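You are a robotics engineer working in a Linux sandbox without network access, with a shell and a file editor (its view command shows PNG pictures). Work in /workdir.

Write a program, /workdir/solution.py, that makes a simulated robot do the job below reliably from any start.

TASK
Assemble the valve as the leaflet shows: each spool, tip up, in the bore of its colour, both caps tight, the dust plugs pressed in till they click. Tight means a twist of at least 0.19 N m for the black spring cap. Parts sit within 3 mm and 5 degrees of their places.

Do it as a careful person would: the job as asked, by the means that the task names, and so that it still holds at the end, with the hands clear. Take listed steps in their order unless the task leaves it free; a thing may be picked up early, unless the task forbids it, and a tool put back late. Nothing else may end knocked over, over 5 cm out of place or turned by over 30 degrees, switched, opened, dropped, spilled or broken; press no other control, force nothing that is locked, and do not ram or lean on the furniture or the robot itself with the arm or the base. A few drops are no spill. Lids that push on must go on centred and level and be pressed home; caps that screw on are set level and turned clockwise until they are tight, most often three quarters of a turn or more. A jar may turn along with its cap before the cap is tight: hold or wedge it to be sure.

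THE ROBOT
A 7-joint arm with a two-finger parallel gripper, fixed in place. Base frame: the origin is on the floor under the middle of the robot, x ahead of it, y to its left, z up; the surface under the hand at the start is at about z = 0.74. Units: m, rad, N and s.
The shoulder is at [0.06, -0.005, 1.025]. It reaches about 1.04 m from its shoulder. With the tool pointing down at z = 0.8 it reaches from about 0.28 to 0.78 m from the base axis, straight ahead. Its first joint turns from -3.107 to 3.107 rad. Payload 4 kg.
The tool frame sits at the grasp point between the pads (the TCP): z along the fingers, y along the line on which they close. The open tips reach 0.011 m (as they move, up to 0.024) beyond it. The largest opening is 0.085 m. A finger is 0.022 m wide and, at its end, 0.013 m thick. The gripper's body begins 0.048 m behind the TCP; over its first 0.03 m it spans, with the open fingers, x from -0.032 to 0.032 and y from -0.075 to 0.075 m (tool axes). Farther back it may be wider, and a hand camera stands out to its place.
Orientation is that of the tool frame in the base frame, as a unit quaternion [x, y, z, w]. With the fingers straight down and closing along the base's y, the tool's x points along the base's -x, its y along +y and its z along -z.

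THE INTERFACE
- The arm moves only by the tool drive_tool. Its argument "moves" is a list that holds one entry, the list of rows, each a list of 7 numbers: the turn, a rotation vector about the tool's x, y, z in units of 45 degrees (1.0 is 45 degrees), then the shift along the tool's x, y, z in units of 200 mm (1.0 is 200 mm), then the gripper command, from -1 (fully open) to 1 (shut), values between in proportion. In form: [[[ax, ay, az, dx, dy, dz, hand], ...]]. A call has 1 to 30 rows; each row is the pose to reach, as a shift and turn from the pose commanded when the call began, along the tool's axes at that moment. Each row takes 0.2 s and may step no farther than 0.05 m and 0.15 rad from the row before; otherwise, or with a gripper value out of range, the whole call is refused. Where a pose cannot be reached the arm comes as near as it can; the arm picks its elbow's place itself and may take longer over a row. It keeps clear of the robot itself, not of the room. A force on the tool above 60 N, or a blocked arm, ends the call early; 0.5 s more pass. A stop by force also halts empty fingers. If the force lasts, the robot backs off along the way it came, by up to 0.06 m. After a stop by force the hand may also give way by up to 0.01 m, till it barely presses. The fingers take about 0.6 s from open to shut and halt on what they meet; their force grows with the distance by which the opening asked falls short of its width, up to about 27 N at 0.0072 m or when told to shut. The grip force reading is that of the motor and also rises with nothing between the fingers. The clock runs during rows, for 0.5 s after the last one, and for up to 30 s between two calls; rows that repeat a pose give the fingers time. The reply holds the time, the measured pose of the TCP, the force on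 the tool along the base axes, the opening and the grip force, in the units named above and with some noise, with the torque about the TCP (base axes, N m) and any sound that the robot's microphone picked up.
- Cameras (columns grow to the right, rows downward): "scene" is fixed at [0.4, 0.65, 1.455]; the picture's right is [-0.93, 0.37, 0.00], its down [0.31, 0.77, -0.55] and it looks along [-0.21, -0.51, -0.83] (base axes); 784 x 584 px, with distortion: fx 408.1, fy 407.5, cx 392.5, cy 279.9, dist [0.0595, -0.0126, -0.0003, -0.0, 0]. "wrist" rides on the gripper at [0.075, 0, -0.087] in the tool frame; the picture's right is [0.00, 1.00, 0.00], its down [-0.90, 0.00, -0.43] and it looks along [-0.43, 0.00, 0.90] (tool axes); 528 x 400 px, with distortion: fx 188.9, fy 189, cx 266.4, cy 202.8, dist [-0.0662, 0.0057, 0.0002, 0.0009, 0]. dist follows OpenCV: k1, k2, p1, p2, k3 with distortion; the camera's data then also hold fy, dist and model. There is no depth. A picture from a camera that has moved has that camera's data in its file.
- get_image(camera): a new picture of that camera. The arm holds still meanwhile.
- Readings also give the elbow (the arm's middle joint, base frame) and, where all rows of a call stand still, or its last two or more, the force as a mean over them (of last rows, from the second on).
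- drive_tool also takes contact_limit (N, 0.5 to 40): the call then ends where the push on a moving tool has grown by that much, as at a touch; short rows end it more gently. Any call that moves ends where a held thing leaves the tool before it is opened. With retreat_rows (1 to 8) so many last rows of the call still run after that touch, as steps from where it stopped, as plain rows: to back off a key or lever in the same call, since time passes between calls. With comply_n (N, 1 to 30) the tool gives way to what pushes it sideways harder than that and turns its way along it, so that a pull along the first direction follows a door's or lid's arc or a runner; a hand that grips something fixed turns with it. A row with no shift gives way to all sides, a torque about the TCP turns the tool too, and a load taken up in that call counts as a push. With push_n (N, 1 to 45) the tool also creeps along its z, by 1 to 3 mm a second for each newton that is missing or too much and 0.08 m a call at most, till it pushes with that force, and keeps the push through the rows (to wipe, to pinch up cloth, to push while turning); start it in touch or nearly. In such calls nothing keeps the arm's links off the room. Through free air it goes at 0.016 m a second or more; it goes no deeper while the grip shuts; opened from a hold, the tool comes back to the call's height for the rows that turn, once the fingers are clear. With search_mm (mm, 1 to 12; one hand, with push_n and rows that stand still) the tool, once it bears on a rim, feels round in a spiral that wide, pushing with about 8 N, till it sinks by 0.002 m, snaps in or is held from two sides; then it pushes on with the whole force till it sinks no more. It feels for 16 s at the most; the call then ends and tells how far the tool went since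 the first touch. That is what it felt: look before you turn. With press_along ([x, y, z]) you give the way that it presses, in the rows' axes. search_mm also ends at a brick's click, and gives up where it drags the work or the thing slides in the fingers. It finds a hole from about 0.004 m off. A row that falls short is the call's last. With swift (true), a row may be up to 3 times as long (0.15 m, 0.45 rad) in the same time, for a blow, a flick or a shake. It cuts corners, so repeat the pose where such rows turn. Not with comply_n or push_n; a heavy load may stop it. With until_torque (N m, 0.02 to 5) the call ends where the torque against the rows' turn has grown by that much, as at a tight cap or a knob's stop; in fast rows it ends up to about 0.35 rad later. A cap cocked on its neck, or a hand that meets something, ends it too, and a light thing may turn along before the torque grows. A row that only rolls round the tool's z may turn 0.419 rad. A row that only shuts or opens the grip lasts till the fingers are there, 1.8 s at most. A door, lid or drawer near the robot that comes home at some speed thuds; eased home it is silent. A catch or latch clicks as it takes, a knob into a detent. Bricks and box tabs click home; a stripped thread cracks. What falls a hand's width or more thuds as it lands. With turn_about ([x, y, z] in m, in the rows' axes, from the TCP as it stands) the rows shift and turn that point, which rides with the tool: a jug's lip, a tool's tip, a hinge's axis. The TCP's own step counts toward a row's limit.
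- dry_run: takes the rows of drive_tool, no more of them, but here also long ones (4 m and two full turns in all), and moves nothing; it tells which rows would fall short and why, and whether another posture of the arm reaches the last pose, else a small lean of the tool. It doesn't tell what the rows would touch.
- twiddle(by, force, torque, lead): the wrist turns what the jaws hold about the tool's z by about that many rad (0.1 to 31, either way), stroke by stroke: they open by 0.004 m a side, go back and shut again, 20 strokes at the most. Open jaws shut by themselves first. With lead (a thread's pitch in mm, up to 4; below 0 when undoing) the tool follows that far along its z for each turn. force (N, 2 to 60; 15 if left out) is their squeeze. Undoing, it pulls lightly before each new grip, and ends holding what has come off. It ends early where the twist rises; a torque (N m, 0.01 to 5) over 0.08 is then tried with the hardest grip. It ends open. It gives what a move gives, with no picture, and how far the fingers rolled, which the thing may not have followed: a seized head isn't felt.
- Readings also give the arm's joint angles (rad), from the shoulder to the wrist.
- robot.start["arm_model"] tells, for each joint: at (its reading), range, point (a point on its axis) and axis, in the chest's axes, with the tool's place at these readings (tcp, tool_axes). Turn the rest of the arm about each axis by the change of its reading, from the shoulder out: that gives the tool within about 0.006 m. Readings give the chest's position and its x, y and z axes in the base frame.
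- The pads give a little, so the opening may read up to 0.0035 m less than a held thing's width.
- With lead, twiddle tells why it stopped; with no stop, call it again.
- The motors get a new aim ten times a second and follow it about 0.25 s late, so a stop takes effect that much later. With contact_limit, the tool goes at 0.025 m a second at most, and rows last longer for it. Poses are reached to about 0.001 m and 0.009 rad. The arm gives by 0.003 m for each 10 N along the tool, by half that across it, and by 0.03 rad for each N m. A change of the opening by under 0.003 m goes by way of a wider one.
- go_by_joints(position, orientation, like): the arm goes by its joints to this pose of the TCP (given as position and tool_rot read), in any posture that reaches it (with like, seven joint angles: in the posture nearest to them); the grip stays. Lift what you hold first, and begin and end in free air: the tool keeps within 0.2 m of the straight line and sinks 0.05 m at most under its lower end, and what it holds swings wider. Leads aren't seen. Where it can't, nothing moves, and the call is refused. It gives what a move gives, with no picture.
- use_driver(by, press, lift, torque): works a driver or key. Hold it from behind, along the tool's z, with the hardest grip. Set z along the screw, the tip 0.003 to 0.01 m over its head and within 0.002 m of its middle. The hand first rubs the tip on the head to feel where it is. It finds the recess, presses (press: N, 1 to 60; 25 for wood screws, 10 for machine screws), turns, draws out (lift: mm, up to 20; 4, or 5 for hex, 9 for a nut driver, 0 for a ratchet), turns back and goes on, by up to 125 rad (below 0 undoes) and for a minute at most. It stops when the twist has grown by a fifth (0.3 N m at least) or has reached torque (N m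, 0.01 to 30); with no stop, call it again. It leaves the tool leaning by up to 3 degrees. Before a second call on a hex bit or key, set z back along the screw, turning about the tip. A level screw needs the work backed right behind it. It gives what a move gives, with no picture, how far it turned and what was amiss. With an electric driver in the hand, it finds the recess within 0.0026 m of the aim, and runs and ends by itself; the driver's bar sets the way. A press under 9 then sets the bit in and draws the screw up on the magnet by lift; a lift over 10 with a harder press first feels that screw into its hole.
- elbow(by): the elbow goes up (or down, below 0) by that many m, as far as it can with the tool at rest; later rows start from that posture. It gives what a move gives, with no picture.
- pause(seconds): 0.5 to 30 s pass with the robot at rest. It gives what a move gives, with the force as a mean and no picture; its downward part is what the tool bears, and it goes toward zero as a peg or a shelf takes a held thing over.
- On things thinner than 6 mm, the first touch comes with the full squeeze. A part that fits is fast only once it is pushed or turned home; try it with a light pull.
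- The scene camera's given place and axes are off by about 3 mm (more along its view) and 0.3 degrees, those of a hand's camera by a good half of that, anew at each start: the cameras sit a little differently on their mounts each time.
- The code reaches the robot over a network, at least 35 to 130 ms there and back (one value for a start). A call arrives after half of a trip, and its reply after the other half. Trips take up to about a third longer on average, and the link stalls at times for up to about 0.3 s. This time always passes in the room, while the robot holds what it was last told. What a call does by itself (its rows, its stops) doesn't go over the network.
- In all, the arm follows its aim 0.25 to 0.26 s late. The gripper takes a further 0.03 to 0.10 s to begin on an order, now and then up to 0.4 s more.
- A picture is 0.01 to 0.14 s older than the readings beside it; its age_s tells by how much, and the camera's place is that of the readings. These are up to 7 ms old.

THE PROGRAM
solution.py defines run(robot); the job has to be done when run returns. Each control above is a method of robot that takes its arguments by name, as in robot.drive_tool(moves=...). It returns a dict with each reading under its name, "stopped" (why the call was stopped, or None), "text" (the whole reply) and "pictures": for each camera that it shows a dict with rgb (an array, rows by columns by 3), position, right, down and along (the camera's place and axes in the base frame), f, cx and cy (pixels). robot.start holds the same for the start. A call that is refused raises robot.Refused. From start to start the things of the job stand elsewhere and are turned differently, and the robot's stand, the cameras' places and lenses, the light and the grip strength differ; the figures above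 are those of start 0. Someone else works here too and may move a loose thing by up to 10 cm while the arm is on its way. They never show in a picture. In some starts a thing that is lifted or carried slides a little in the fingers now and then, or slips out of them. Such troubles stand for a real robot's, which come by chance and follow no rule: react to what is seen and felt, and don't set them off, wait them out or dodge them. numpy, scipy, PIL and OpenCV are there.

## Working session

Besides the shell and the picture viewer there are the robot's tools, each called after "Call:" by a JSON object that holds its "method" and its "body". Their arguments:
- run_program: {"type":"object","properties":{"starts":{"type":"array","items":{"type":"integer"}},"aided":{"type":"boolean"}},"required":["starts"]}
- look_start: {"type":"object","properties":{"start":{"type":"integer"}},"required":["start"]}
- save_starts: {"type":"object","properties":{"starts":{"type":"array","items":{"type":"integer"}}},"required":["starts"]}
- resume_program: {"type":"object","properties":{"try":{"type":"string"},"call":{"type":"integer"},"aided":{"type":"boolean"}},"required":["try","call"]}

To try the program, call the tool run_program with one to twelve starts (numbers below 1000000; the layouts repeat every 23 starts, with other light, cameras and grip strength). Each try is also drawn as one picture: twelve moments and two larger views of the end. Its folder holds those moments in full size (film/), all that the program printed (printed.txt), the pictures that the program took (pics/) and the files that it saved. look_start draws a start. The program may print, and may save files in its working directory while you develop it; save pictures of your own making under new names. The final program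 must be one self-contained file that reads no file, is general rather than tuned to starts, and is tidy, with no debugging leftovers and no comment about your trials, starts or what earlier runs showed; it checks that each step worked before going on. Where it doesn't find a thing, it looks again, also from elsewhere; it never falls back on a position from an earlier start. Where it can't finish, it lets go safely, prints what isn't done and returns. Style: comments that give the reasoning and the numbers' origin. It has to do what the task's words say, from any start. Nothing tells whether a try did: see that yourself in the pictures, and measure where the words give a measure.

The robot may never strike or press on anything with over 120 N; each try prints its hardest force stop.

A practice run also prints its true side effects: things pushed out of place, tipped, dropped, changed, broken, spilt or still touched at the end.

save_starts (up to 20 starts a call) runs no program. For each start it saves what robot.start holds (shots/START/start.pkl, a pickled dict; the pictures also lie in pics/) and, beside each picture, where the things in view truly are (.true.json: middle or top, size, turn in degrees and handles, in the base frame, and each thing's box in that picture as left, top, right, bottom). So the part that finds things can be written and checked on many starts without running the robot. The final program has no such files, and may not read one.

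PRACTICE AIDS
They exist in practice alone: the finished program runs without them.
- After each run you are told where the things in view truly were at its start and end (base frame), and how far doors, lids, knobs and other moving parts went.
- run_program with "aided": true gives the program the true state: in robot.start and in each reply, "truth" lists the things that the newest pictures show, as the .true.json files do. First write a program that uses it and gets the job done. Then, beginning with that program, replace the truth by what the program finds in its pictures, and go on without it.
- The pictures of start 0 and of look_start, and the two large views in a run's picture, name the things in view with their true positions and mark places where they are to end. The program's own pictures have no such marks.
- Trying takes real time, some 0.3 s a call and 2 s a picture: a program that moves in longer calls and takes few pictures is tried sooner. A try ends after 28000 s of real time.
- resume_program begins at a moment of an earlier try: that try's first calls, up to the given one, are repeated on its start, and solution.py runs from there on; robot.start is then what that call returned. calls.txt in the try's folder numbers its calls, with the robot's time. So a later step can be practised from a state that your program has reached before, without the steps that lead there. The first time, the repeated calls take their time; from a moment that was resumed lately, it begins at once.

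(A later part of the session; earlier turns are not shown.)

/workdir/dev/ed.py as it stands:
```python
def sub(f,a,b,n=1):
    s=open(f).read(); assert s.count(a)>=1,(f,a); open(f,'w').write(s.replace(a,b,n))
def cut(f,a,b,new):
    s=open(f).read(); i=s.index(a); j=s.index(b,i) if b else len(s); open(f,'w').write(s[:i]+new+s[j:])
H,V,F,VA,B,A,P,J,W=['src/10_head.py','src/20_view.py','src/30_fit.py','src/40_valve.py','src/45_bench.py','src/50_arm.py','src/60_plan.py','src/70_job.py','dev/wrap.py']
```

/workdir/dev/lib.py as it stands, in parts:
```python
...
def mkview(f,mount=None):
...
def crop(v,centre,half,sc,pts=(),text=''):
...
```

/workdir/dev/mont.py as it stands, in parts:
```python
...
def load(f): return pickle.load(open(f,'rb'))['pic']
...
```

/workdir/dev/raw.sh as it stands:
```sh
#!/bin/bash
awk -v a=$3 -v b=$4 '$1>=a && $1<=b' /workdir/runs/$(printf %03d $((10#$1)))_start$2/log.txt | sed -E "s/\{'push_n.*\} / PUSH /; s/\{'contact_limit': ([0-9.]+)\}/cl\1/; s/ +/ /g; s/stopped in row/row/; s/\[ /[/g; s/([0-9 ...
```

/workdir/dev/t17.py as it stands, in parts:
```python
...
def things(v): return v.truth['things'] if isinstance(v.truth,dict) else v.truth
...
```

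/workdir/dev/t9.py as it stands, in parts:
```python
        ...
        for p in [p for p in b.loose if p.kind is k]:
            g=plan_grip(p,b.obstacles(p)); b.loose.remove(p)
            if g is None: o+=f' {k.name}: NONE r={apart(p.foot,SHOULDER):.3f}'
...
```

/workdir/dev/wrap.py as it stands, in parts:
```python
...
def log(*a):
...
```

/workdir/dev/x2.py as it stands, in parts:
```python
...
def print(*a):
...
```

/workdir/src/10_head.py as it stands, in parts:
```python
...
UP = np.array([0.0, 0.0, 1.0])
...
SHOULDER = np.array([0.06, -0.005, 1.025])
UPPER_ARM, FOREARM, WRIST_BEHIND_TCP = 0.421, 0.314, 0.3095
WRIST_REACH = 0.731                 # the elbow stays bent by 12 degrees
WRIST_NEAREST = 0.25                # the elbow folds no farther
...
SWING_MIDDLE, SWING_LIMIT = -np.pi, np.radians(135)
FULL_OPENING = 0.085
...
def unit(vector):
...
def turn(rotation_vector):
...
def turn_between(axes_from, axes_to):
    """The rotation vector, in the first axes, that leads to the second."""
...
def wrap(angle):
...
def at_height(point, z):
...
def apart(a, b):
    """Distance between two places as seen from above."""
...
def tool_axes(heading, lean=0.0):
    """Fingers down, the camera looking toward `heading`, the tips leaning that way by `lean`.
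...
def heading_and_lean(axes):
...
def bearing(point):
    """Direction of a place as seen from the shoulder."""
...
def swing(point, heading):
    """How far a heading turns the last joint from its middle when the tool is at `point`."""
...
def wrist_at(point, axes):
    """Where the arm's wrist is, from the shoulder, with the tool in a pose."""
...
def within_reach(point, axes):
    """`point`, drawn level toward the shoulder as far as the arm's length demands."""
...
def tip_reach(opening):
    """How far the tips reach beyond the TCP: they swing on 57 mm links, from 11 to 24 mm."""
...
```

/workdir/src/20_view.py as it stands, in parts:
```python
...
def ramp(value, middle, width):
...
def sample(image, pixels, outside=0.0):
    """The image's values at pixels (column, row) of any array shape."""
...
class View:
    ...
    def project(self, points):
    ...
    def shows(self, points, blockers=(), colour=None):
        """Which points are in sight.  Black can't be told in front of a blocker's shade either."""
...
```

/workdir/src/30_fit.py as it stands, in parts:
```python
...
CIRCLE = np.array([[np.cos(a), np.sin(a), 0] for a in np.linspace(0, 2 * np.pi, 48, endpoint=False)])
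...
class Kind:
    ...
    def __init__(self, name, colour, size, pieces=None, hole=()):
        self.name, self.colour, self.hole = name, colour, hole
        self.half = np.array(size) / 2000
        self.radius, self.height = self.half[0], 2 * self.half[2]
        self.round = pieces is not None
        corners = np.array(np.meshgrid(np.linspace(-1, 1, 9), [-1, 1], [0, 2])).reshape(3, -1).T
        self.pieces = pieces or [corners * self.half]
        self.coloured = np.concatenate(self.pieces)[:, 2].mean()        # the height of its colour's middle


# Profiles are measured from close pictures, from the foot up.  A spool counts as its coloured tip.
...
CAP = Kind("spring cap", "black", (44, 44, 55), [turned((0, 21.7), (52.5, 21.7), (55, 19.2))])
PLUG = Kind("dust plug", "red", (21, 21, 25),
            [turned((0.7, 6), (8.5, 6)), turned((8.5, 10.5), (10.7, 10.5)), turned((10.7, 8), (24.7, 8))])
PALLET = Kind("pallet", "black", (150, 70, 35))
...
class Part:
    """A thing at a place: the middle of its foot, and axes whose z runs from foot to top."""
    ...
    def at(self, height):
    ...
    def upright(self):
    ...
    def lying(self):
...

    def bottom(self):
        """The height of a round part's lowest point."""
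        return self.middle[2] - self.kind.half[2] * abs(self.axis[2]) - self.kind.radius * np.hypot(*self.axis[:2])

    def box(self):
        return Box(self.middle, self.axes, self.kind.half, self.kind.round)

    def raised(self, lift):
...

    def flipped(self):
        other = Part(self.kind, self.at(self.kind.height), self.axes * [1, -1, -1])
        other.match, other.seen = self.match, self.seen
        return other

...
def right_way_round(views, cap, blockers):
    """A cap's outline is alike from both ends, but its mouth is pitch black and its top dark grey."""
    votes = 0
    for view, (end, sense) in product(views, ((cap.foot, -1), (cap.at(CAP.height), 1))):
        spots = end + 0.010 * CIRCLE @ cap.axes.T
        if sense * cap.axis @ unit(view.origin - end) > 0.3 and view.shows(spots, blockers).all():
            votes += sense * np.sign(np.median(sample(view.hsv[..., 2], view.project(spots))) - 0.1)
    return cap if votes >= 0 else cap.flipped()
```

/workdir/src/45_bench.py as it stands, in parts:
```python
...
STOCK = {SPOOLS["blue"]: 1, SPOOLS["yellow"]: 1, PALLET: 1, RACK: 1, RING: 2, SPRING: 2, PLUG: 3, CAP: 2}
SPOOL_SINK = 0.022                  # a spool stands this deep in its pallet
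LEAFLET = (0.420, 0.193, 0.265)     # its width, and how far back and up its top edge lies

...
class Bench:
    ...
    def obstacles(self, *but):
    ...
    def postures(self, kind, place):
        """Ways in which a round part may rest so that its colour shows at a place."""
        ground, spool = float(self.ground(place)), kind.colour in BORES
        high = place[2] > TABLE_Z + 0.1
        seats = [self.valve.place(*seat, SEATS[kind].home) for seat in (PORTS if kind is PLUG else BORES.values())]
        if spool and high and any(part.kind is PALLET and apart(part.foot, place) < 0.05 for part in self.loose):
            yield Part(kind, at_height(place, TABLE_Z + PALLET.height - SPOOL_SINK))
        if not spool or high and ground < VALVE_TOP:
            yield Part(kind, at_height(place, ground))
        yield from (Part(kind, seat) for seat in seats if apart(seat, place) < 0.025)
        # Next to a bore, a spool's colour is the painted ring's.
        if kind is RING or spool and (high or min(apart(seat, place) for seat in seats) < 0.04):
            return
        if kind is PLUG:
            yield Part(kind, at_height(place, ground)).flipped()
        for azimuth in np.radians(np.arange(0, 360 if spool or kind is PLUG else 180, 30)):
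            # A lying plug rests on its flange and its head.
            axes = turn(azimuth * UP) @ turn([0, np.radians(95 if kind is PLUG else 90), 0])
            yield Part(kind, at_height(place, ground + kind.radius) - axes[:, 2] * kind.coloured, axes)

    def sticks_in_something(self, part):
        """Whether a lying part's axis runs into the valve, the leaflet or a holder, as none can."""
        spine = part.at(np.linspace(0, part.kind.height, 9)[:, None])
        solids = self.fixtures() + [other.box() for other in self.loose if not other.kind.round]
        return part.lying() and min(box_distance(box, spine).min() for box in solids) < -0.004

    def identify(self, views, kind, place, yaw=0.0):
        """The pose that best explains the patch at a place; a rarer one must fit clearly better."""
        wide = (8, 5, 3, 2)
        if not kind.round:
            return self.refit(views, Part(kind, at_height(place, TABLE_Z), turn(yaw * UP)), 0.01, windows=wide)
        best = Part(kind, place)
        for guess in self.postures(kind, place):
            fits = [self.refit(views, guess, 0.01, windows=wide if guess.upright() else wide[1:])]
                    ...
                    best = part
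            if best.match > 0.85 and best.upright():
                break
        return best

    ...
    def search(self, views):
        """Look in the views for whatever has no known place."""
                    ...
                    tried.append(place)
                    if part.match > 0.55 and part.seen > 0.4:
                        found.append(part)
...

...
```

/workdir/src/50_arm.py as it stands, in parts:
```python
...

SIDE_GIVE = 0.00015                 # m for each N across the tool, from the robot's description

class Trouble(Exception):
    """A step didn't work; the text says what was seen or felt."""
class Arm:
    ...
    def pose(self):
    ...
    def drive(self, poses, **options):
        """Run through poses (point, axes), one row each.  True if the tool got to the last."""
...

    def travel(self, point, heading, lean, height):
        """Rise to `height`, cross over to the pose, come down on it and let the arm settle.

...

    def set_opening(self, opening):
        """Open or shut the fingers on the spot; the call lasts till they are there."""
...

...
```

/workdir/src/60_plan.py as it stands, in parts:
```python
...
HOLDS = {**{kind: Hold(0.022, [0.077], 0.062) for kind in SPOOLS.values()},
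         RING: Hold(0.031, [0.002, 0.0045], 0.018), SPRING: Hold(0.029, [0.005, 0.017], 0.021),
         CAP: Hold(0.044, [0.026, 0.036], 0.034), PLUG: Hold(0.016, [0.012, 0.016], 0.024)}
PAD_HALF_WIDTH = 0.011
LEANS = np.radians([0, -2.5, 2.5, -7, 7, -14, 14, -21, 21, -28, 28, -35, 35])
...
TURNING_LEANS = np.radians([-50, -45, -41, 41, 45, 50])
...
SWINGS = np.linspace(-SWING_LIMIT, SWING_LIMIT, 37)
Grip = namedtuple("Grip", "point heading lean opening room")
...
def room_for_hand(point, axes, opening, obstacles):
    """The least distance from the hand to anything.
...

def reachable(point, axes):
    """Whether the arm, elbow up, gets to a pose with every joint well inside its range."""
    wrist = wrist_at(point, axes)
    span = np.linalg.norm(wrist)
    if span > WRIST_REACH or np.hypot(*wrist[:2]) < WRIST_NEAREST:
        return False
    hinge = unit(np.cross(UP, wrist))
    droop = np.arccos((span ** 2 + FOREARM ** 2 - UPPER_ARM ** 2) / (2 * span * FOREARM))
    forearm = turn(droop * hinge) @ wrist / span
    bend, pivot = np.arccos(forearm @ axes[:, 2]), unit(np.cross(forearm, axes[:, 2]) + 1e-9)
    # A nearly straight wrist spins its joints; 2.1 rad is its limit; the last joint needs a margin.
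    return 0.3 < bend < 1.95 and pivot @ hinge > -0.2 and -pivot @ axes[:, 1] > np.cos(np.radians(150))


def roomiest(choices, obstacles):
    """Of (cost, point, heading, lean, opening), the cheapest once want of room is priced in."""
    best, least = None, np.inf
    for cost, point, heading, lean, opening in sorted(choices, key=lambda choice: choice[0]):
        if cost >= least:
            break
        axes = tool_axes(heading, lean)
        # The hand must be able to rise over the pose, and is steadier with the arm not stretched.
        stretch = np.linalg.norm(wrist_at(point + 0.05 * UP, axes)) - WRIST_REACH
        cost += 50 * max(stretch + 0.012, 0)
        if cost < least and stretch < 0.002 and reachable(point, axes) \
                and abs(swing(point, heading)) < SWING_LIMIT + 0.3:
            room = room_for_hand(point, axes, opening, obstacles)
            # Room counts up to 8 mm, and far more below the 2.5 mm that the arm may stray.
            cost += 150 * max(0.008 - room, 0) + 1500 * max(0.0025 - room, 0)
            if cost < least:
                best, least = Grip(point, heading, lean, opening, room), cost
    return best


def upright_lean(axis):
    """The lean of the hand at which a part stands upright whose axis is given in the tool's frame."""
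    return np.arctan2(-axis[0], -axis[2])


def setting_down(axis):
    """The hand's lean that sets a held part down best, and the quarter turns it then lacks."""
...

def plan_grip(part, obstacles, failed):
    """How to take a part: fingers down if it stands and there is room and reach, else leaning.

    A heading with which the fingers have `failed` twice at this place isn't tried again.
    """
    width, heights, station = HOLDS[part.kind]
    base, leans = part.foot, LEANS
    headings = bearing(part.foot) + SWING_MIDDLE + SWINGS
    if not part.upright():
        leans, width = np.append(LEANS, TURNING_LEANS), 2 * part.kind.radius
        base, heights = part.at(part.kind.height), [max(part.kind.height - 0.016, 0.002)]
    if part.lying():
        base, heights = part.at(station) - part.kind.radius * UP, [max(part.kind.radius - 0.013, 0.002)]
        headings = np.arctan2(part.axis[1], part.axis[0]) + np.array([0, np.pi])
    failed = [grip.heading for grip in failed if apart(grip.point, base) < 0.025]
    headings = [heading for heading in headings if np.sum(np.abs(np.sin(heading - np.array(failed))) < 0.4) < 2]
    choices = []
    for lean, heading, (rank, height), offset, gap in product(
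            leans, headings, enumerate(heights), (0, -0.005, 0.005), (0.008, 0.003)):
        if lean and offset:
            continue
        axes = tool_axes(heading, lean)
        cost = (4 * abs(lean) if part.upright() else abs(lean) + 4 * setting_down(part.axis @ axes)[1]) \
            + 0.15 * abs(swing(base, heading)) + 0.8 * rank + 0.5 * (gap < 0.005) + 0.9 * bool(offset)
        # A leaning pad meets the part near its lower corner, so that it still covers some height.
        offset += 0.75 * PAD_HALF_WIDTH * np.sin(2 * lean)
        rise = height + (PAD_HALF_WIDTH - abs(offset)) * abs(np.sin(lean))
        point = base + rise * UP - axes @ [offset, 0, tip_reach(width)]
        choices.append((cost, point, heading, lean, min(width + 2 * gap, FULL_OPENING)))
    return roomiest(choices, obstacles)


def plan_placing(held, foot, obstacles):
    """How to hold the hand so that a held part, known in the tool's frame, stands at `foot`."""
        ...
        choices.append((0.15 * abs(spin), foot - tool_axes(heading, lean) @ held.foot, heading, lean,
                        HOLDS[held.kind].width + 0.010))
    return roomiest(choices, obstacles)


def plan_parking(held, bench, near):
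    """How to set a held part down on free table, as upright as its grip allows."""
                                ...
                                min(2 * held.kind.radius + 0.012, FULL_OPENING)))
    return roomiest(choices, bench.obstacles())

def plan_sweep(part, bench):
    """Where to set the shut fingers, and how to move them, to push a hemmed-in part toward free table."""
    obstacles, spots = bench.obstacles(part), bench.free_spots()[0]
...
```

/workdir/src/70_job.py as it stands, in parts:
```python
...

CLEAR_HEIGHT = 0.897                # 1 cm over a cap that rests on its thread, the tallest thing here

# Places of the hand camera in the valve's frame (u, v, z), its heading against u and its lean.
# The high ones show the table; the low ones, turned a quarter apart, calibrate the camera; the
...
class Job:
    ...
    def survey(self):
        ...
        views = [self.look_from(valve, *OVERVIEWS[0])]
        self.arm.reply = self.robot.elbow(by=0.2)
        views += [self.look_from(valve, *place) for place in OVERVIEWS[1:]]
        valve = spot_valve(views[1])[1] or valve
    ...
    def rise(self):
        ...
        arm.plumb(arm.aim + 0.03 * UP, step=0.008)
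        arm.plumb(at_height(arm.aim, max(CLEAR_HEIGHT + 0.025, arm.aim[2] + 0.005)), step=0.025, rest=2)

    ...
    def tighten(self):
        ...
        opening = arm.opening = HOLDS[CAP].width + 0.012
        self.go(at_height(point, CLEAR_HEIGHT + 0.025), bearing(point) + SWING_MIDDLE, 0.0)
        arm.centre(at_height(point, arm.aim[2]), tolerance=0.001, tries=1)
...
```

```bash
cd /workdir && cp -r src dev/src_run016 && cat > /tmp/e.py <<'EOF'
exec(open('dev/ed.py').read())
# ---- parts
sub(F,"""        self.coloured = np.concatenate(self.pieces)[:, 2].mean()        # the height of its colour's middle
""","""        self.coloured = np.concatenate(self.pieces)[:, 2].mean()        # the height of its colour's middle
        self.hull = np.concatenate([*self.pieces, self.pieces[0] * [1, 1, 0]])
""")
cut(F,"    def bottom(self):","    def box(self):",'''    def aslant(self):
        """Whether it doesn't stand plumb on its foot, within 3 degrees."""
        return self.axis[2] < np.cos(0.05)

    def bottom(self):
        """The height of its lowest point."""
        return self.foot[2] + np.min(self.kind.hull @ self.axes[2])

''')
sub(F,"""    def flipped(self):""","""    def resting_on(self, z):
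        return self.raised(z - self.bottom())

    def flipped(self):""")
cut(F,"    votes = 0\n","    return cap if votes","""    votes = 0.0
    for view, (end, sense) in product(views, ((cap.foot, -1), (cap.at(CAP.height), 1))):
        spots = end + 0.010 * CIRCLE @ cap.axes.T
        clear = view.shows(spots, blockers)
        if sense * cap.axis @ unit(view.origin - end) > 0.3 and clear.mean() >= 0.5:
            # Against the table, the mouth has up to 0.08 of its brightness and the top 0.10 or more.
            level = np.median(sample(view.hsv[..., 2], view.project(spots[clear])))
            votes += sense * (2 * ramp(level, 0.085, 0.04) - 1)
""")
sub(F,"return cap if votes >= 0 else","return cap if votes > -0.3 else")
# ---- bench
cut(B,"        for azimuth in np.radians(np.arange(0, 360 if spool","    def sticks_in_something",'''        # A lying plug rests on its flange and either its head or its stem.
        for tilt, azimuth in product((99, 61) if kind is PLUG else (90,),
                                     range(0, 360 if spool or kind is PLUG else 180, 30)):
            axes = turn(np.radians(azimuth) * UP) @ turn([0, np.radians(tilt), 0])
            yield Part(kind, place - axes[:, 2] * kind.coloured, axes).resting_on(ground)

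''')
sub(B,"best.match > 0.85 and best.upright()","best.match > 0.93 and best.upright()")
sub(B,"if part.match > 0.55 and part.seen > 0.4:","if part.match > 0.5 and part.seen > 0.4:")
EOF
python3 /tmp/e.py; for s in 6 8 12 13 14 15 16 17 18 19 20 22; do python3 dev/ep.py 16 $s | grep -n "t1[5-9])\|t2[0-4])" | cut -c1-260 | sed "s/^/$s: /"; done
```

```text
(no output)
```

```bash
cd /workdir && cat > dev/t21.py <<'EOF'
# list pictures in which a part is in an odd pose (tilt between 4 and 55 deg) and at rest
import glob,pickle,sys,collections
for d in sorted(glob.glob(f'runs/{int(sys.argv[1]):03d}_start*')):
    S=collections.OrderedDict()
    for f in sorted(glob.glob(d+'/*.pkl')):
        D=pickle.load(open(f,'rb')); T=D['truth']; T=T['things'] if isinstance(T,dict) else T or []
        if D['held']: continue
        for t in T:
            if 4<t['tilt']<58 and t['name']!='leaflet': S.setdefault((t['name'],tuple(round(x,2) for x in t['centre']),round(t['tilt']/3)*3),[]).append(int(f[-7:-4]))
    for k,v in S.items(): print(d[5:],k,v[:6])
EOF
python3 dev/t21.py 16
```

```text
016_start13 ('orange wiper ring', (0.03, 0.51, 0.75), 39) [38, 39, 40, 41, 42, 43]
016_start15 ('yellow-tipped spool', (0.18, 0.74, 0.81), 18) [21, 22, 23, 24, 25, 26]
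```

```bash
cd /workdir && cat > /tmp/s.py <<'EOF'
exec(open('dev/t17.py').read().split("if __name__")[0])
ims=[]
for s,ns,kn in ((15,(21,22,23,24,25,26),'yellow'),(13,(38,39,40,41,42,43),'orange')):
    for n in ns:
        v=mkview(f'runs/016_start{s}/{n:03d}.pkl')
        for t in things(v):
            if kn in t['name'] and 4<t['tilt']<58:
                if n in(21,38): print(t)
                ims.append(crop(v,v.project(np.array(t['centre'])),40,3,text=str(n)))
cv2.imwrite('view/a.png',np.vstack([np.hstack((ims+[ims[0]*0]*12)[i:i+6]) for i in (0,6)]))
EOF
python3 /tmp/s.py
```

```text
{'name': 'yellow-tipped spool', 'centre': [0.181, 0.74, 0.806], 'size': [0.022, 0.022, 0.1], 'yaw': -27.0, 'tilt': 18, 'foot_top_z': [0.753, 0.858]}
{'name': 'orange wiper ring', 'centre': [0.031, 0.514, 0.753], 'size': [0.031, 0.031, 0.009], 'yaw': 116.0, 'tilt': 39, 'foot_top_z': [0.737, 0.768]}
```

View /workdir/view/a.png

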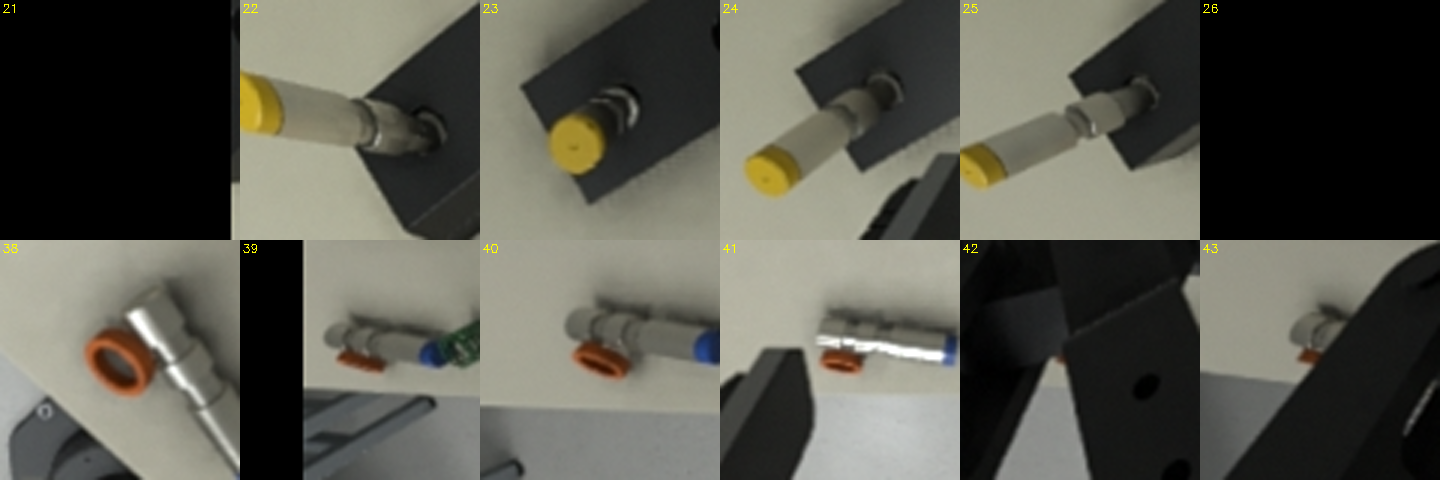

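```bash
cd /workdir && cat > /tmp/e.py <<'EOF'
exec(open('dev/ed.py').read())
sub(B,"SPOOL_SINK = 0.022                  # a spool stands this deep in its pallet\n",
"PALLET_HOLES = np.array([[-0.035, 0, 0.013], [0.035, 0, 0.013]])        # their floors, in its frame\n")
cut(B,"        if spool and high and any(part.kind is PALLET","        if not spool or high and ground",'''        for hole in (hole for pallet in self.loose if spool and high and pallet.kind is PALLET
                     for hole in pallet.foot + PALLET_HOLES @ pallet.axes.T):
            if apart(hole, place) < 0.015:
                yield Part(kind, at_height(place, hole[2]))
            if 0.01 < apart(hole, place) < 0.045:       # cocked in its hole, by up to 20 degrees
                yield Part(kind, hole, turn(np.cross(UP, unit(place - hole)))).resting_on(hole[2] + 0.001)
''')
# ---- arm
cut(A,"    def travel(self","    def set_opening",'''    def route(self, point, heading, lean, height):
        """Poses that rise to `height`, cross over and come down on a pose.

        The heading is blended as the last joint's angle, so that joint never meets its end.  The
        hand crosses nearly upright, since a strong lean high up can fold the wrist to its limit.
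        Start and end are eased, which spares a held part and lets the arm settle sooner.
        """
        start_heading, start_lean = heading_and_lean(self.aim_axes)
        joint = self.reply["joint angles"][6]
        up, down = ([[*place, spin, tilt], [*place[:2], max(place[2], CLEAR_TCP), spin, tilt],
                     [*place[:2], max(place[2], height), spin, np.clip(tilt, -0.4, 0.4)]]
                    for place, spin, tilt in (
                        (self.aim, joint + wrap(swing(self.aim, start_heading) - joint), start_lean),
                        (point, swing(point, heading), lean)))
        corners = np.array(up + down[::-1])
        # Rows may be 0.05 m and 0.15 rad long; the bearing's own change takes up the rest.
        rows = np.max(np.abs(np.diff(corners, axis=0)) / [0.026, 0.026, 0.026, 0.11, 0.07], axis=1)
        marks = np.concatenate([[0], np.cumsum(np.ceil(rows - 0.05).clip(1e-6))])
        times = np.unique(np.concatenate([np.arange(1, marks[-1]), [0.3, marks[-1] - 0.3]]).clip(0))
        poses, last = [], (self.aim, self.aim_axes)
        for t in [*times, marks[-1]]:
            *place, spin, tilt = [np.interp(t, marks, column) for column in corners.T]
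            axes = tool_axes(bearing(place) + SWING_MIDDLE + spin, tilt)
            place = within_reach(np.array(place), axes)
            shift, twist = place - last[0], turn_between(last[1], axes)
            count = int(max(np.linalg.norm(shift) / 0.048, np.linalg.norm(twist) / 0.145)) + 1
            poses += [(last[0] + shift * k / count, last[1] @ turn(twist * k / count))
                      for k in range(1, count + 1)]
            last = (place, axes)
        return poses

    def travel(self, point, heading, lean, height):
        """Go to a pose by way of `height`, and let the arm settle there.

        All poses are planned for a raised elbow.  It wanders aside over many moves, so it is put
        back when the hand is empty and high, and whenever a pose isn't reached.
        """
        for again in (False, True):
            aside = (self.reply["elbow"] - SHOULDER) @ unit(np.cross(UP, wrist_at(*self.pose())))
            if again or abs(aside) > 0.08 and not self.gripped and self.aim[2] > CLEAR_HEIGHT:
                self.reply = self.robot.elbow(by=0.3)
            poses = self.route(point, heading, lean, height)
            if self.drive(poses + poses[-1:] * 3):
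                return
            if self.reply["stopped"] and "out of reach" not in self.reply["stopped"]:
                break
        raise Trouble(f"the arm didn't get there ({self.reply['stopped'] or 'it fell short'})")

''')
sub(A,"SIDE_GIVE = 0.00015 ","""CLEAR_HEIGHT = 0.897                # 1 cm over a cap that rests on its thread, the tallest thing here
CLEAR_TCP = CLEAR_HEIGHT + 0.025    # the tips reach that far beyond the TCP
SIDE_GIVE = 0.00015 """)
sub(J,"CLEAR_HEIGHT = 0.897                # 1 cm over a cap that rests on its thread, the tallest thing here\n\n","")
sub(J,"max(CLEAR_HEIGHT + 0.025, arm.aim[2] + 0.005)","max(CLEAR_TCP, arm.aim[2] + 0.005)")
sub(J,"at_height(point, CLEAR_HEIGHT + 0.025)","at_height(point, CLEAR_TCP)")
sub(J,"        self.arm.reply = self.robot.elbow(by=0.2)\n","")
# ---- plans
cut(P,"def reachable(","def upright_lean",'''def reachable(point, axes):
    """Whether the arm, elbow up, gets to a pose and up from it with every joint well inside its range."""
    if np.linalg.norm(wrist_at(point + 0.05 * UP, axes)) > WRIST_REACH + 0.002:
        return False
    for z in (point[2], max(point[2], CLEAR_TCP)):
        wrist = wrist_at(within_reach(at_height(point, z), axes), axes)
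        if np.hypot(*wrist[:2]) < WRIST_NEAREST:
            return False
        span, hinge = np.linalg.norm(wrist), unit(np.cross(UP, wrist))
        droop = np.arccos((span ** 2 + FOREARM ** 2 - UPPER_ARM ** 2) / (2 * span * FOREARM))
        forearm = turn(droop * hinge) @ wrist / span
        bend, pivot = np.arccos(forearm @ axes[:, 2]), unit(np.cross(forearm, axes[:, 2]) + 1e-9)
        # A nearly straight wrist spins its joints; 2.04 rad is its limit; the last joint needs a margin.
        if not (0.3 < bend < 1.9 and pivot @ hinge > -0.2 and -pivot @ axes[:, 1] > np.cos(np.radians(150))):
            return False
    return True


def roomiest(choices, obstacles, failed):
    """Of (cost, point, heading, lean, opening), the cheapest once want of room is priced in.

    A pose like one that has `failed` costs more, and after two such failures isn't tried again.
    """
    best, least = None, np.inf
    for cost, point, heading, lean, opening in sorted(choices, key=lambda choice: choice[0]):
        if cost >= least:
            break
        axes = tool_axes(heading, lean)
        failures = sum(apart(grip.point, point) < 0.03 and abs(np.sin(heading - grip.heading)) < 0.4
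                       for grip in failed)
        # The hand is steadier with the arm not fully stretched.
        stretch = np.linalg.norm(wrist_at(point + 0.05 * UP, axes)) - WRIST_REACH
        cost += 50 * max(stretch + 0.012, 0) + 0.5 * failures
        if cost < least and failures < 2 and abs(swing(point, heading)) < SWING_LIMIT + 0.3 \\
                and reachable(point, axes):
            room = room_for_hand(point, axes, opening, obstacles)
            # Room counts up to 8 mm, and far more below the 2.5 mm that the arm may stray.
            cost += 150 * max(0.008 - room, 0) + 1500 * max(0.0025 - room, 0)
            if cost < least:
                best, least = Grip(point, heading, lean, opening, room), cost
    return best


''')
cut(P,"def plan_grip(","def plan_placing",'''def plan_grip(part, obstacles, failed):
    """How to take a part: fingers down if it stands and there is room and reach, else leaning."""
    width, heights, station = HOLDS[part.kind]
    leans, headings = LEANS, bearing(part.foot) + SWING_MIDDLE + SWINGS
    tips = [part.at(height) for height in heights]
    if not part.upright():
        leans, width = np.append(LEANS, TURNING_LEANS), 2 * part.kind.radius
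        tips = [part.at(min(0.016, part.kind.height - 0.002))]
    if part.lying():
        # The tips go 13 mm under its axis, or nearly down to what it lies on.
        headings, axis = np.arctan2(part.axis[1], part.axis[0]) + np.array([0, np.pi]), part.at(station)
        tips = [at_height(axis, max(axis[2] - min(0.013, part.kind.radius - 0.002), part.bottom() + 0.001))]
    choices = []
    for lean, heading, (rank, tip), offset, gap in product(
            leans, headings, enumerate(tips), (0, -0.005, 0.005), (0.008, 0.003)):
        if lean and offset:
            continue
        axes = tool_axes(heading, lean)
        # A part is best turned upright by equal leans at taking and at setting down.
        later, quarters = setting_down(part.axis @ axes)
        cost = (4 * abs(lean) if part.upright() else 2 * max(abs(lean), abs(later)) + 4 * quarters) \\
            + 0.15 * abs(swing(tip, heading)) + 0.8 * rank + 0.5 * (gap < 0.005) + 0.9 * bool(offset)
        # A leaning pad meets the part near its lower corner, so that it still covers some height.
        offset += 0.75 * PAD_HALF_WIDTH * np.sin(2 * lean)
        rise = (PAD_HALF_WIDTH - abs(offset)) * abs(np.sin(lean))
        point = tip + rise * UP - axes @ [offset, 0, tip_reach(width)]
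        choices.append((cost, point, heading, lean, min(width + 2 * gap, FULL_OPENING)))
    return roomiest(choices, obstacles, failed)


''')
sub(P,"def plan_placing(held, foot, obstacles):","def plan_placing(held, foot, obstacles, failed):")
sub(P,"""                        HOLDS[held.kind].width + 0.010))
    return roomiest(choices, obstacles)""","""                        HOLDS[held.kind].width + 0.010))
    return roomiest(choices, obstacles, failed)""")
sub(P,"def plan_parking(held, bench, near):","def plan_parking(held, bench, near, failed):")
sub(P,"return roomiest(choices, bench.obstacles())","return roomiest(choices, bench.obstacles(), failed)")
sub(P,"""                cost = min(apart(spot, part.middle + length * way) for spot in spots) \\
                    + 0.2 * length + 0.02 * abs(lean)""","""                end = part.middle + length * way
                cost = min(apart(spot, end) for spot in spots) + max(apart(end, SHOULDER) - 0.62, 0) \\
                    + 0.2 * length + 0.02 * abs(lean)""")
sub(P,'to push a hemmed-in part toward free table."""','to push a part toward free table within easy reach."""')
EOF
python3 /tmp/e.py; sed -i 's/plan_grip(p,b.obstacles(p))/plan_grip(p,b.obstacles(p),[])/' dev/t9.py; python3 dev/t17.py 16:15:21,22,23:yellow 16:15:22,23,24,25:yellow; python3 dev/t9.py
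```

```text
16:15:21,22,23:yellow truth [([0.181, 0.74, 0.806], 18, -27.0)]
  cand [166.54 739.3  845.  ] yellow spool mid[179.37 740.47 805.04] tilt17 az-163 m0.95 s2.00 0.2s
  cand [164.42 745.66 786.  ] yellow spool mid[112.2  754.89 786.  ] tilt90 az-11 m0.21 s1.73 0.5s
  cand [126.19 864.45 751.  ] yellow spool mid[ 86.99 890.84 751.  ] tilt90 az-37 m0.24 s2.00 0.8s
  cand [378.75 497.54 836.  ] yellow spool mid[378.75 497.54 886.  ] tilt0 az0 m0.00 s0.00 0.9s
16:15:22,23,24,25:yellow truth [([0.181, 0.74, 0.806], 18, -27.0)]
  cand [164.42 737.18 845.  ] yellow spool mid[179.96 739.47 804.98] tilt18 az-168 m0.97 s3.74 0.3s
  cand [376.63 499.66 836.  ] yellow spool mid[371.32 481.34 811.  ] tilt0 az-116 m0.09 s3.00 0.4s
  cand [351.17 503.89 836.  ] yellow spool mid[351.17 503.89 886.  ] tilt0 az0 m0.00 s0.00 0.4s
  cand [164.42 745.66 786.  ] yellow spool mid[112.2  754.89 786.  ] tilt90 az-11 m0.10 s3.50 0.9s
0 2s 
1 2s  | blue spool r0.78 lean-14 sw0 room24.7 | yellow spool r0.82 lean-21 sw0 room56.3 | spring r0.78 lean-14 sw0 room15.3
2 2s  | blue spool r0.73 lean-7 sw0 room21.9 | yellow spool r0.74 lean-7 sw0 room56.4 | spring cap r0.73 lean-7 sw0 room43.3
3 2s  | blue spool r0.74 lean-7 sw0 room22.5 | yellow spool r0.75 lean-14 sw0 room56.3 | spring cap r0.79 lean-14 sw0 room48.5
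4 2s 
5 3s  | blue spool r0.72 lean-7 sw0 room39.6 | yellow spool r0.78 lean-14 sw0 room56.3 | wiper ring r0.49 lean-7 sw-68 room8.1
6 2s  | spring r0.31 lean2 sw0 room15.0 | dust plug r0.52 lean2 sw-15 room8.3
7 3s  | wiper ring r0.85 lean-28 sw0 room36.7 | spring r0.69 lean2 sw-15 room4.2
8 2s  | blue spool r0.71 lean-2 sw0 room29.5 | yellow spool r0.76 lean-14 sw0 room56.3 | dust plug r0.73 lean-2 sw0 room61.7
9 5s  | yellow spool r0.71 lean-2 sw0 room56.4 | wiper ring r0.84 lean-28 sw0 room36.7 | dust plug r0.49 lean-7 sw-53 room3.5
10 6s  | spring cap r0.43 lean-7 sw23 room3.4
11 2s  | wiper ring r0.50 lean-7 sw15 room8.0 | spring cap r0.77 lean-14 sw0 room49.7 | dust plug r0.81 lean-21 sw0 room56.6
12 2s  | yellow spool r0.74 lean-7 sw0 room140.0
13 2s  | wiper ring r0.79 lean-14 sw0 room42.6
14 3s  | wiper ring r0.81 lean-21 sw0 room39.9 | dust plug r0.61 lean7 sw0 room5.4
15 2s  | blue spool r0.76 lean-14 sw0 room22.0 | yellow spool r0.76 lean-14 sw0 room56.3
16 2s  | wiper ring r0.76 lean-7 sw0 room29.0
17 2s  | blue spool r0.72 lean-7 sw0 room30.9 | yellow spool r0.78 lean-14 sw0 room137.8 | spring r0.75 lean-7 sw0 room43.8
18 2s  | yellow spool r0.70 lean-2 sw0 room56.4 | wiper ring r0.78 lean-14 sw0 room20.7
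19 3s  | yellow spool r0.74 lean-7 sw0 room138.7 | spring r0.62 lean7 sw0 room5.4
20 3s  | blue spool r0.74 lean-7 sw0 room21.2 | yellow spool r0.74 lean-7 sw0 room65.7 | wiper ring r0.79 lean-14 sw0 room42.6 | spring r0.52 lean-7 sw-15 room11.3
21 2s  | spring r0.73 lean-2 sw0 room24.4 | spring cap r0.72 lean-2 sw0 room69.0 | dust plug r0.67 lean2 sw7 room6.6
22 5s  | blue spool r0.74 lean-7 sw0 room22.1 | yellow spool r0.75 lean-14 sw0 room137.8
```

```bash
cd /workdir && cat > /tmp/s.py <<'EOF'
import glob,re,collections
C=collections.Counter()
for f in sorted(glob.glob('runs/01[56]_start*/log.txt')):
    L=open(f).read().split('\n'); kind=''; 
    for i,l in enumerate(L):
        if '>> step' in l: kind=l
        if '>> fit ' in l: ev=[]
        if 'dust' in kind and 'heard' in l: 
            m=re.search(r'heard[^|]*',l); ft=re.search(r'foot\[(.*?)\]',l); fh=re.search(r'Fh\[(.*?)\]',l)
            C[(m[0][:60], 'push' if 'push_n' in l else 'plain')]+=1
            if 'ev' in dir(): ev.append(1)
        if 'dust' in kind and '>> inspect' in l: C['inspect',bool(ev)]+=1
for k,v in C.items(): print(v,k)
EOF
python3 /tmp/s.py; t=$(grep ">> step dust" runs/015_start3/log.txt | head -1 | awk '{print $1}'); dev/raw.sh 15 3 $t $(python3 -c "print($t+45)") 190
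```

```text
53 ('heard: snap', 'plain')
56 ('inspect', True)
3 ('heard: snap', 'push')
1 ('heard: thud', 'plain')
 57.9 d26 z0.9058 err[0.64 1.86 0.64] F[0.23 -0.15 -0.16] w0.0387 
 57.9 pic 7
 57.9 examine -> <blue spool [771 189 753.07] ax[0. 0.] m0.81 s1.00>
 59.1 d2 z0.9058 err[0.34 1.1 0.64] F[-0.8 0.1 -0.6] w0.0387 
 60.1 d2 z0.9047 err[0.24 1.1 -0.46] F[0. -0.4 -0.4] w0.0387 
 61.5 d4 cl6 z0.8993 err[-0.26 -0.1 -0.86] F[0.07 -0.2 -0.06] w0.0387 
 61.5 pic 8
 61.5 examine -> <blue spool [771 189 753.07] ax[0. 0.] m0.89 s1.00>
 62.7 d2 z0.8993 err[-0.38 0.02 -0.86] F[-0.1 -0.3 -0.5] w0.0387 
 64.6 d4 cl6 z0.8666 err[-0.78 1.12 -0.56] F[-0.3 -0.3 -0.3] w0.0387 
 66.0 d4 cl6 z0.8544 err[0.22 0.32 -0.76] F[-0.2 0.1 -0.6] w0.0387 
 66.9 d2 z0.8547 err[0.22 0.22 -0.46] F[-0.17 0.04 0.21] w0.0387 
 67.9 d1 z0.8547 err[-0.18 0.62 -0.46] F[-0.34 -0.32 0.38] w0.022 
 69.7 d6 z0.8844 err[0.22 0.52 -0.76] F[0.3 0.1 -3.5] w0.022 
 69.7 >> fit (-0.0400,0.0000)
 69.7 plan_placing -> <grip [648 60.07 862.63] sw0 lean-6.9 op32 room3.6>
 74.1 d17 z0.9625 err[-0.16 -0.11 0.87] foot[0.06 -0.02 99.87] Fh[0.11 0.07 -2.61] w0.022 
 74.1 pic 9
 75.9 d5 z0.9400 err[-0.96 0.39 0.37] foot[0.79 -0.6 77.37] Fh[0.85 0.41 -2.9 ] w0.022 
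 76.8 d2 z0.9394 err[0.64 -0.21 -0.23] foot[-0.73 0.17 76.77] Fh[-0.61 -0.94 -3.2 ] w0.022 
 77.8 d2 z0.9392 err[0.44 -0.21 -0.43] foot[-0.53 0.15 76.57] Fh[-0.4 0.05 -2.8 ] w0.022 
 79.2 d4 cl3 z0.9336 err[0.44 0.29 -0.48] foot[-0.6 -0.55 70.97] Fh[-0.37 0.24 -2.8 ] w0.022 
 83.1 d17 cl15 z0.8647 err[0.24 -0.11 -1.44] foot[-0.34 0.03 2.07] Fh[0.03 0.3 -2.3 ] w0.022 
 85.0 d7 cl3 z0.8630 err[-0.16 -0.11 2.91] foot[-0.17 -0.21 0.37] Fh[-1.14 -1.18 -2.6 ] w0.022 row 7: the force on the tool changed by 
 85.0 lower -> False
 86.0 d1 z0.8633 err[0.04 -0.21 0.3 ] F[0.06 -0.02 -0.73] w0.0323 
 87.3 d4 z0.8934 err[0.24 0.29 0.4 ] F[0.1 -0.8 0.5] w0.0323 
 88.7 d4 z0.9217 err[0.94 0.29 -0.3 ] F[0.11 -0.07 0.37] w0.0323 
 88.7 let_go -> <blue spool [649 60.4 761.37] ax[-2.98 -3.26] m0.00 s0.00>
 88.7 >> inspect <blue spool [649 60.18 761 ] ax[0. 0.] m0.00 s0.00>
 88.7 pic 10
 88.7 >> step yellow spool (0.0400,0.0000)
 88.7 plan_grip -> <grip [765 258 855.72] sw0 lean-14.0 op38 room56.2>
 88.7 >> take <yellow spool [767 259 752.84] ax[-0. -0.] m0.95 s1.00> <grip [765 258 855.72] sw0 lean-14.0 op38 room56.2>
 92.5 d15 z0.9058 err[0.14 0.84 0.08] F[-0.09 -0.1 0.09] w0.0382 
 92.5 pic 11
 92.5 examine -> <yellow spool [767 259 752.84] ax[-0. -0.] m0.93 s1.00>
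 93.7 d2 z0.9057 err[0.29 0.55 -0.02] F[0.7 -0.3 -0.2] w0.0382 
 95.0 d4 cl6 z0.9001 err[-0.31 -0.35 -0.62] F[0.23 0.23 -0.32] w0.0382 
 95.0 pic 12
 95.0 examine -> <yellow spool [767 259 752.84] ax[-0. -0.] m0.98 s1.00>
 96.3 d2 z0.9001 err[-0.31 -0.34 -0.62] F[-0.09 -0.36 -0.27] w0.0382 
 98.1 d4 cl6 z0.8665 err[-0.71 0.56 -1.22] F[0.4 0. 0. ] w0.0382 
 99.5 d4 cl6 z0.8551 err[-0.41 0.26 -0.62] F[0.2 0. -0.3] w0.0382 
 100 d2 z0.8556 err[-0.31 0.26 -0.12] F[-0.11 -0.16 0.05] w0.0382 
 101 d1 z0.8556 err[-0.21 0.26 -0.12] F[-0.26 -0.23 -0.11] w0.022 
 103 d6 z0.8857 err[-0.31 0.16 -0.02] F[0.3 -0.4 -2.5] w0.022 
 103 >> fit (0.0400,0.0000)
 103 plan_placing -> <grip [647 -19.77 863.76] sw0 lean-14.0 op32 room3.6>
 109 d23 z0.9626 err[0.13 0.13 -0.16] foot[-0.15 -0.26 98.84] Fh[0.35 -0.04 -2.36] w0.022 
 109 pic 13
 110 d5 z0.9410 err[0.53 0.23 0.24] foot[-0.55 -0.37 77.24] Fh[-0.82 0.88 -2.5 ] w0.022 
 111 d2 z0.9411 err[-0.37 -0.17 0.34] foot[0.34 0.06 77.34] Fh[-0.29 -0.21 -2.5 ] w0.022 
 113 d5 cl3 z0.9336 err[0.23 -0.37 -0.83] foot[-0.26 0.04 69.84] Fh[-0.47 -1.01 -3. ] w0.022 
 117 d17 cl15 z0.8678 err[-0.07 -0.17 0.18] foot[-0.36 0.02 4.05] Fh[-2.6 -0.17 -3.2 ] w0.022 
 118 d9 cl3 z0.8659 err[0.23 0.13 6.29] foot[-0.25 -0.26 2.14] Fh[-0.38 -0.91 -2.5 ] w0.022 row 4: the force on the tool changed by 
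 118 lower -> False
 119 d4 z0.8660 err[0.03 0.03 0.1 ] foot[-0.46 -0.16 2.25] Fh[-2.49 -0.42 -3.05] w0.022 
 120 d2 z0.8648 err[-0.34 -0.02 -1.1 ] foot[-0.05 -0.15 1.04] Fh[-0.39 -0.51 -2.9 ] w0.022 
 120 pic 14
 122 d1 z0.8664 err[-0.04 -0.12 0.5 ] F[0.01 -0.22 -0.48] w0.0324 
 123 d4 z0.8963 err[-0.64 -0.22 0.4 ] F[0.5 0.6 0.8] w0.0324 
 124 d4 z0.9223 err[-0.34 -0.62 0.3 ] F[0. 0.22 0.07] w0.0324 
 124 let_go -> <yellow spool [649 -19.67 762.04] ax[-0.24 -1.18] m0.00 s0.00>
 124 >> inspect <yellow spool [649 -19.82 761 ] ax[0. 0.] m0.00 s0.00>
 124 pic 15
 129 d20 z0.9333 err[0.06 -0.62 -0. ] F[0.12 -0.08 0.08] w0.0324 
 129 pic 16
 137 d33 z0.9332 err[0.24 0.42 -0.1 ] F[0.4 0.07 0.11] w0.0324 
 137 pic 17
 137 >> step wiper ring (-0.0400,0.0000)
 137 plan_grip -> <grip [497 -38.32 765.29] sw0 lean0.0 op47 room24.3>
 137 >> take <wiper ring [497 -38.32 740 ] ax[-0. -0.] m0.68 s6.43> <grip [497 -38.32 765.29] sw0 lean0.0 op47 room24.3>
 142 d21 z0.8965 err[0.63 -1.82 -0.5 ] F[-0.09 0.25 -0.07] w0.0471 
 142 pic 18
 142 examine -> <wiper ring [497 -38.66 740 ] ax[-0. -0.] m0.73 s1.00>
 143 d2 z0.8965 err[0.58 -1.38 -0.5 ] F[0.3 -0.3 0.4] w0.0471 
 144 d2 z0.8965 err[0.08 -0.08 -0.5 ] F[-0.1 0. 0. ] w0.0471 
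 149 d12 cl6 z0.8100 err[-0.52 0.82 -0.29] F[-0.21 -0.05 -0.09] w0.0471 
 149 pic 19
 149 examine -> <wiper ring [497 -38.49 740 ] ax[-0. -0.] m0.91 s1.00>
 150 d2 z0.8102 err[-0.36 0.66 -0.09] F[1.1 -0.1 -0.4] w0.0471 
 152 d4 cl6 z0.7774 err[-1.06 0.96 0.11] F[0.1 -0.1 0. ] w0.0471 
 153 d4 cl6 z0.7655 err[-0.36 1.26 0.21] F[0.4 -0.5 0.1] w0.0471 
 154 d2 z0.7659 err[-0.36 1.26 0.61] F[0.24 0.26 0. ] w0.0471 
 155 d2 z0.7657 err[0.14 -0.24 0.41] F[0.3 -0.1 0. ] w0.0471 
 156 d1 z0.7656 err[0.04 -0.24 0.31] F[-0.17 -0.03 -0.01] w0.03 
 158 d6 z0.7954 err[0.24 -0.94 0.11] F[-0.1 -0.6 0.6] w0.03 
 158 >> fit (-0.0400,0.0000)
 158 plan_placing -> <grip [649 60.18 860 ] sw0 lean0.1 op41 room4.9>
 163 d17 z0.9110 err[-0.86 -0.32 -0.6 ] foot[0.9 0.22 50.4 ] Fh[-0.01 -0.01 -0.24] w0.03 
 163 pic 20
 164 d5 z0.8884 err[0.14 -0.72 -1.2 ] foot[-0.05 0.73 27.8 ] Fh[0.12 0.19 0.8 ] w0.03 
 165 d2 z0.8896 err[-0.36 0.58 0. ] foot[0.3 -0.62 29. ] Fh[0.85 0.41 0.2 ] w0.03 
 166 d2 z0.8894 err[-0.36 0.58 -0.2 ] foot[0.3 -0.62 28.8 ] Fh[-0.25 0.43 -1.1 ] w0.03 
 167 d2 z0.8905 err[0.54 0.08 0.9 ] foot[-0.54 -0.02 29.9 ] Fh[-0.09 0.11 0.3 ] w0.03 
 169 d5 cl3 z0.8848 err[0.64 -0.22 2.1 ] foot[-0.55 0.28 24.2 ] Fh[0.53 -0.66 2.1 ] w0.03 
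 171 d6 cl5 z0.8625 err[-0.06 -0.52 0.97] foot[0.12 0.51 1.9 ] Fh[0.68 -0.18 -0.8 ] w0.03 
 172 d6 cl3 z0.8605 err[0.34 -0.32 4.87] foot[-0.3 0.35 -0.1 ] Fh[0.29 -0.13 -1. ] w0.03 row 6: the force on the tool changed by 
 172 lower -> False
 173 d1 z0.8605 err[0.04 -0.62 0. ] F[0.03 0.1 0.05] w0.0413 
 175 d4 z0.8909 err[-0.66 -0.62 0.4 ] F[-0.1 -0.2 0. ] w0.0413 
 176 d4 z0.9210 err[0.94 -0.22 -1. ] F[-0.11 0.12 0.25] w0.0413 
 176 let_go -> <wiper ring [650 59.86 834 ] ax[0.09 -0.1 ] m0.00 s0.00>
 176 >> inspect <wiper ring [649 60.18 835 ] ax[0. 0.] m0.00 s0.00>
 176 pic 21
 176 >> step wiper ring (0.0400,0.0000)
 176 plan_grip -> <grip [673 231 765.29] sw0 lean0.0 op47 room31.1>
 176 >> take <wiper ring [673 231 740 ] ax[-0. 0.] m0.66 s1.00> <grip [673 231 765.29] sw0 lean0.0 op47 room31.1>
 180 d14 z0.8976 err[-0.81 -1.75 0.6 ] F[0.12 -0.18 -0.16] w0.0472 
 180 pic 22
 180 examine -> <wiper ring [673 230 740 ] ax[-0. 0.] m0.69 s1.00>
 181 d2 z0.8974 err[-0.12 -0.95 0.4 ] F[0.5 0. 0.5] w0.0472 
 185 d12 cl6 z0.8102 err[-0.22 -0.75 -0.09] F[-0.16 -0.01 -0.15] w0.0472 
 185 pic 23
 185 examine -> <wiper ring [673 230 740 ] ax[-0. 0.] m0.88 s1.00>
 187 d2 z0.8103 err[0.31 -0.68 0.01] F[-0.6 -0.1 0.7] w0.0472 
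 188 d4 cl6 z0.7769 err[-0.09 -0.48 -0.39] F[-0.4 0. 0.6] w0.0472 
```

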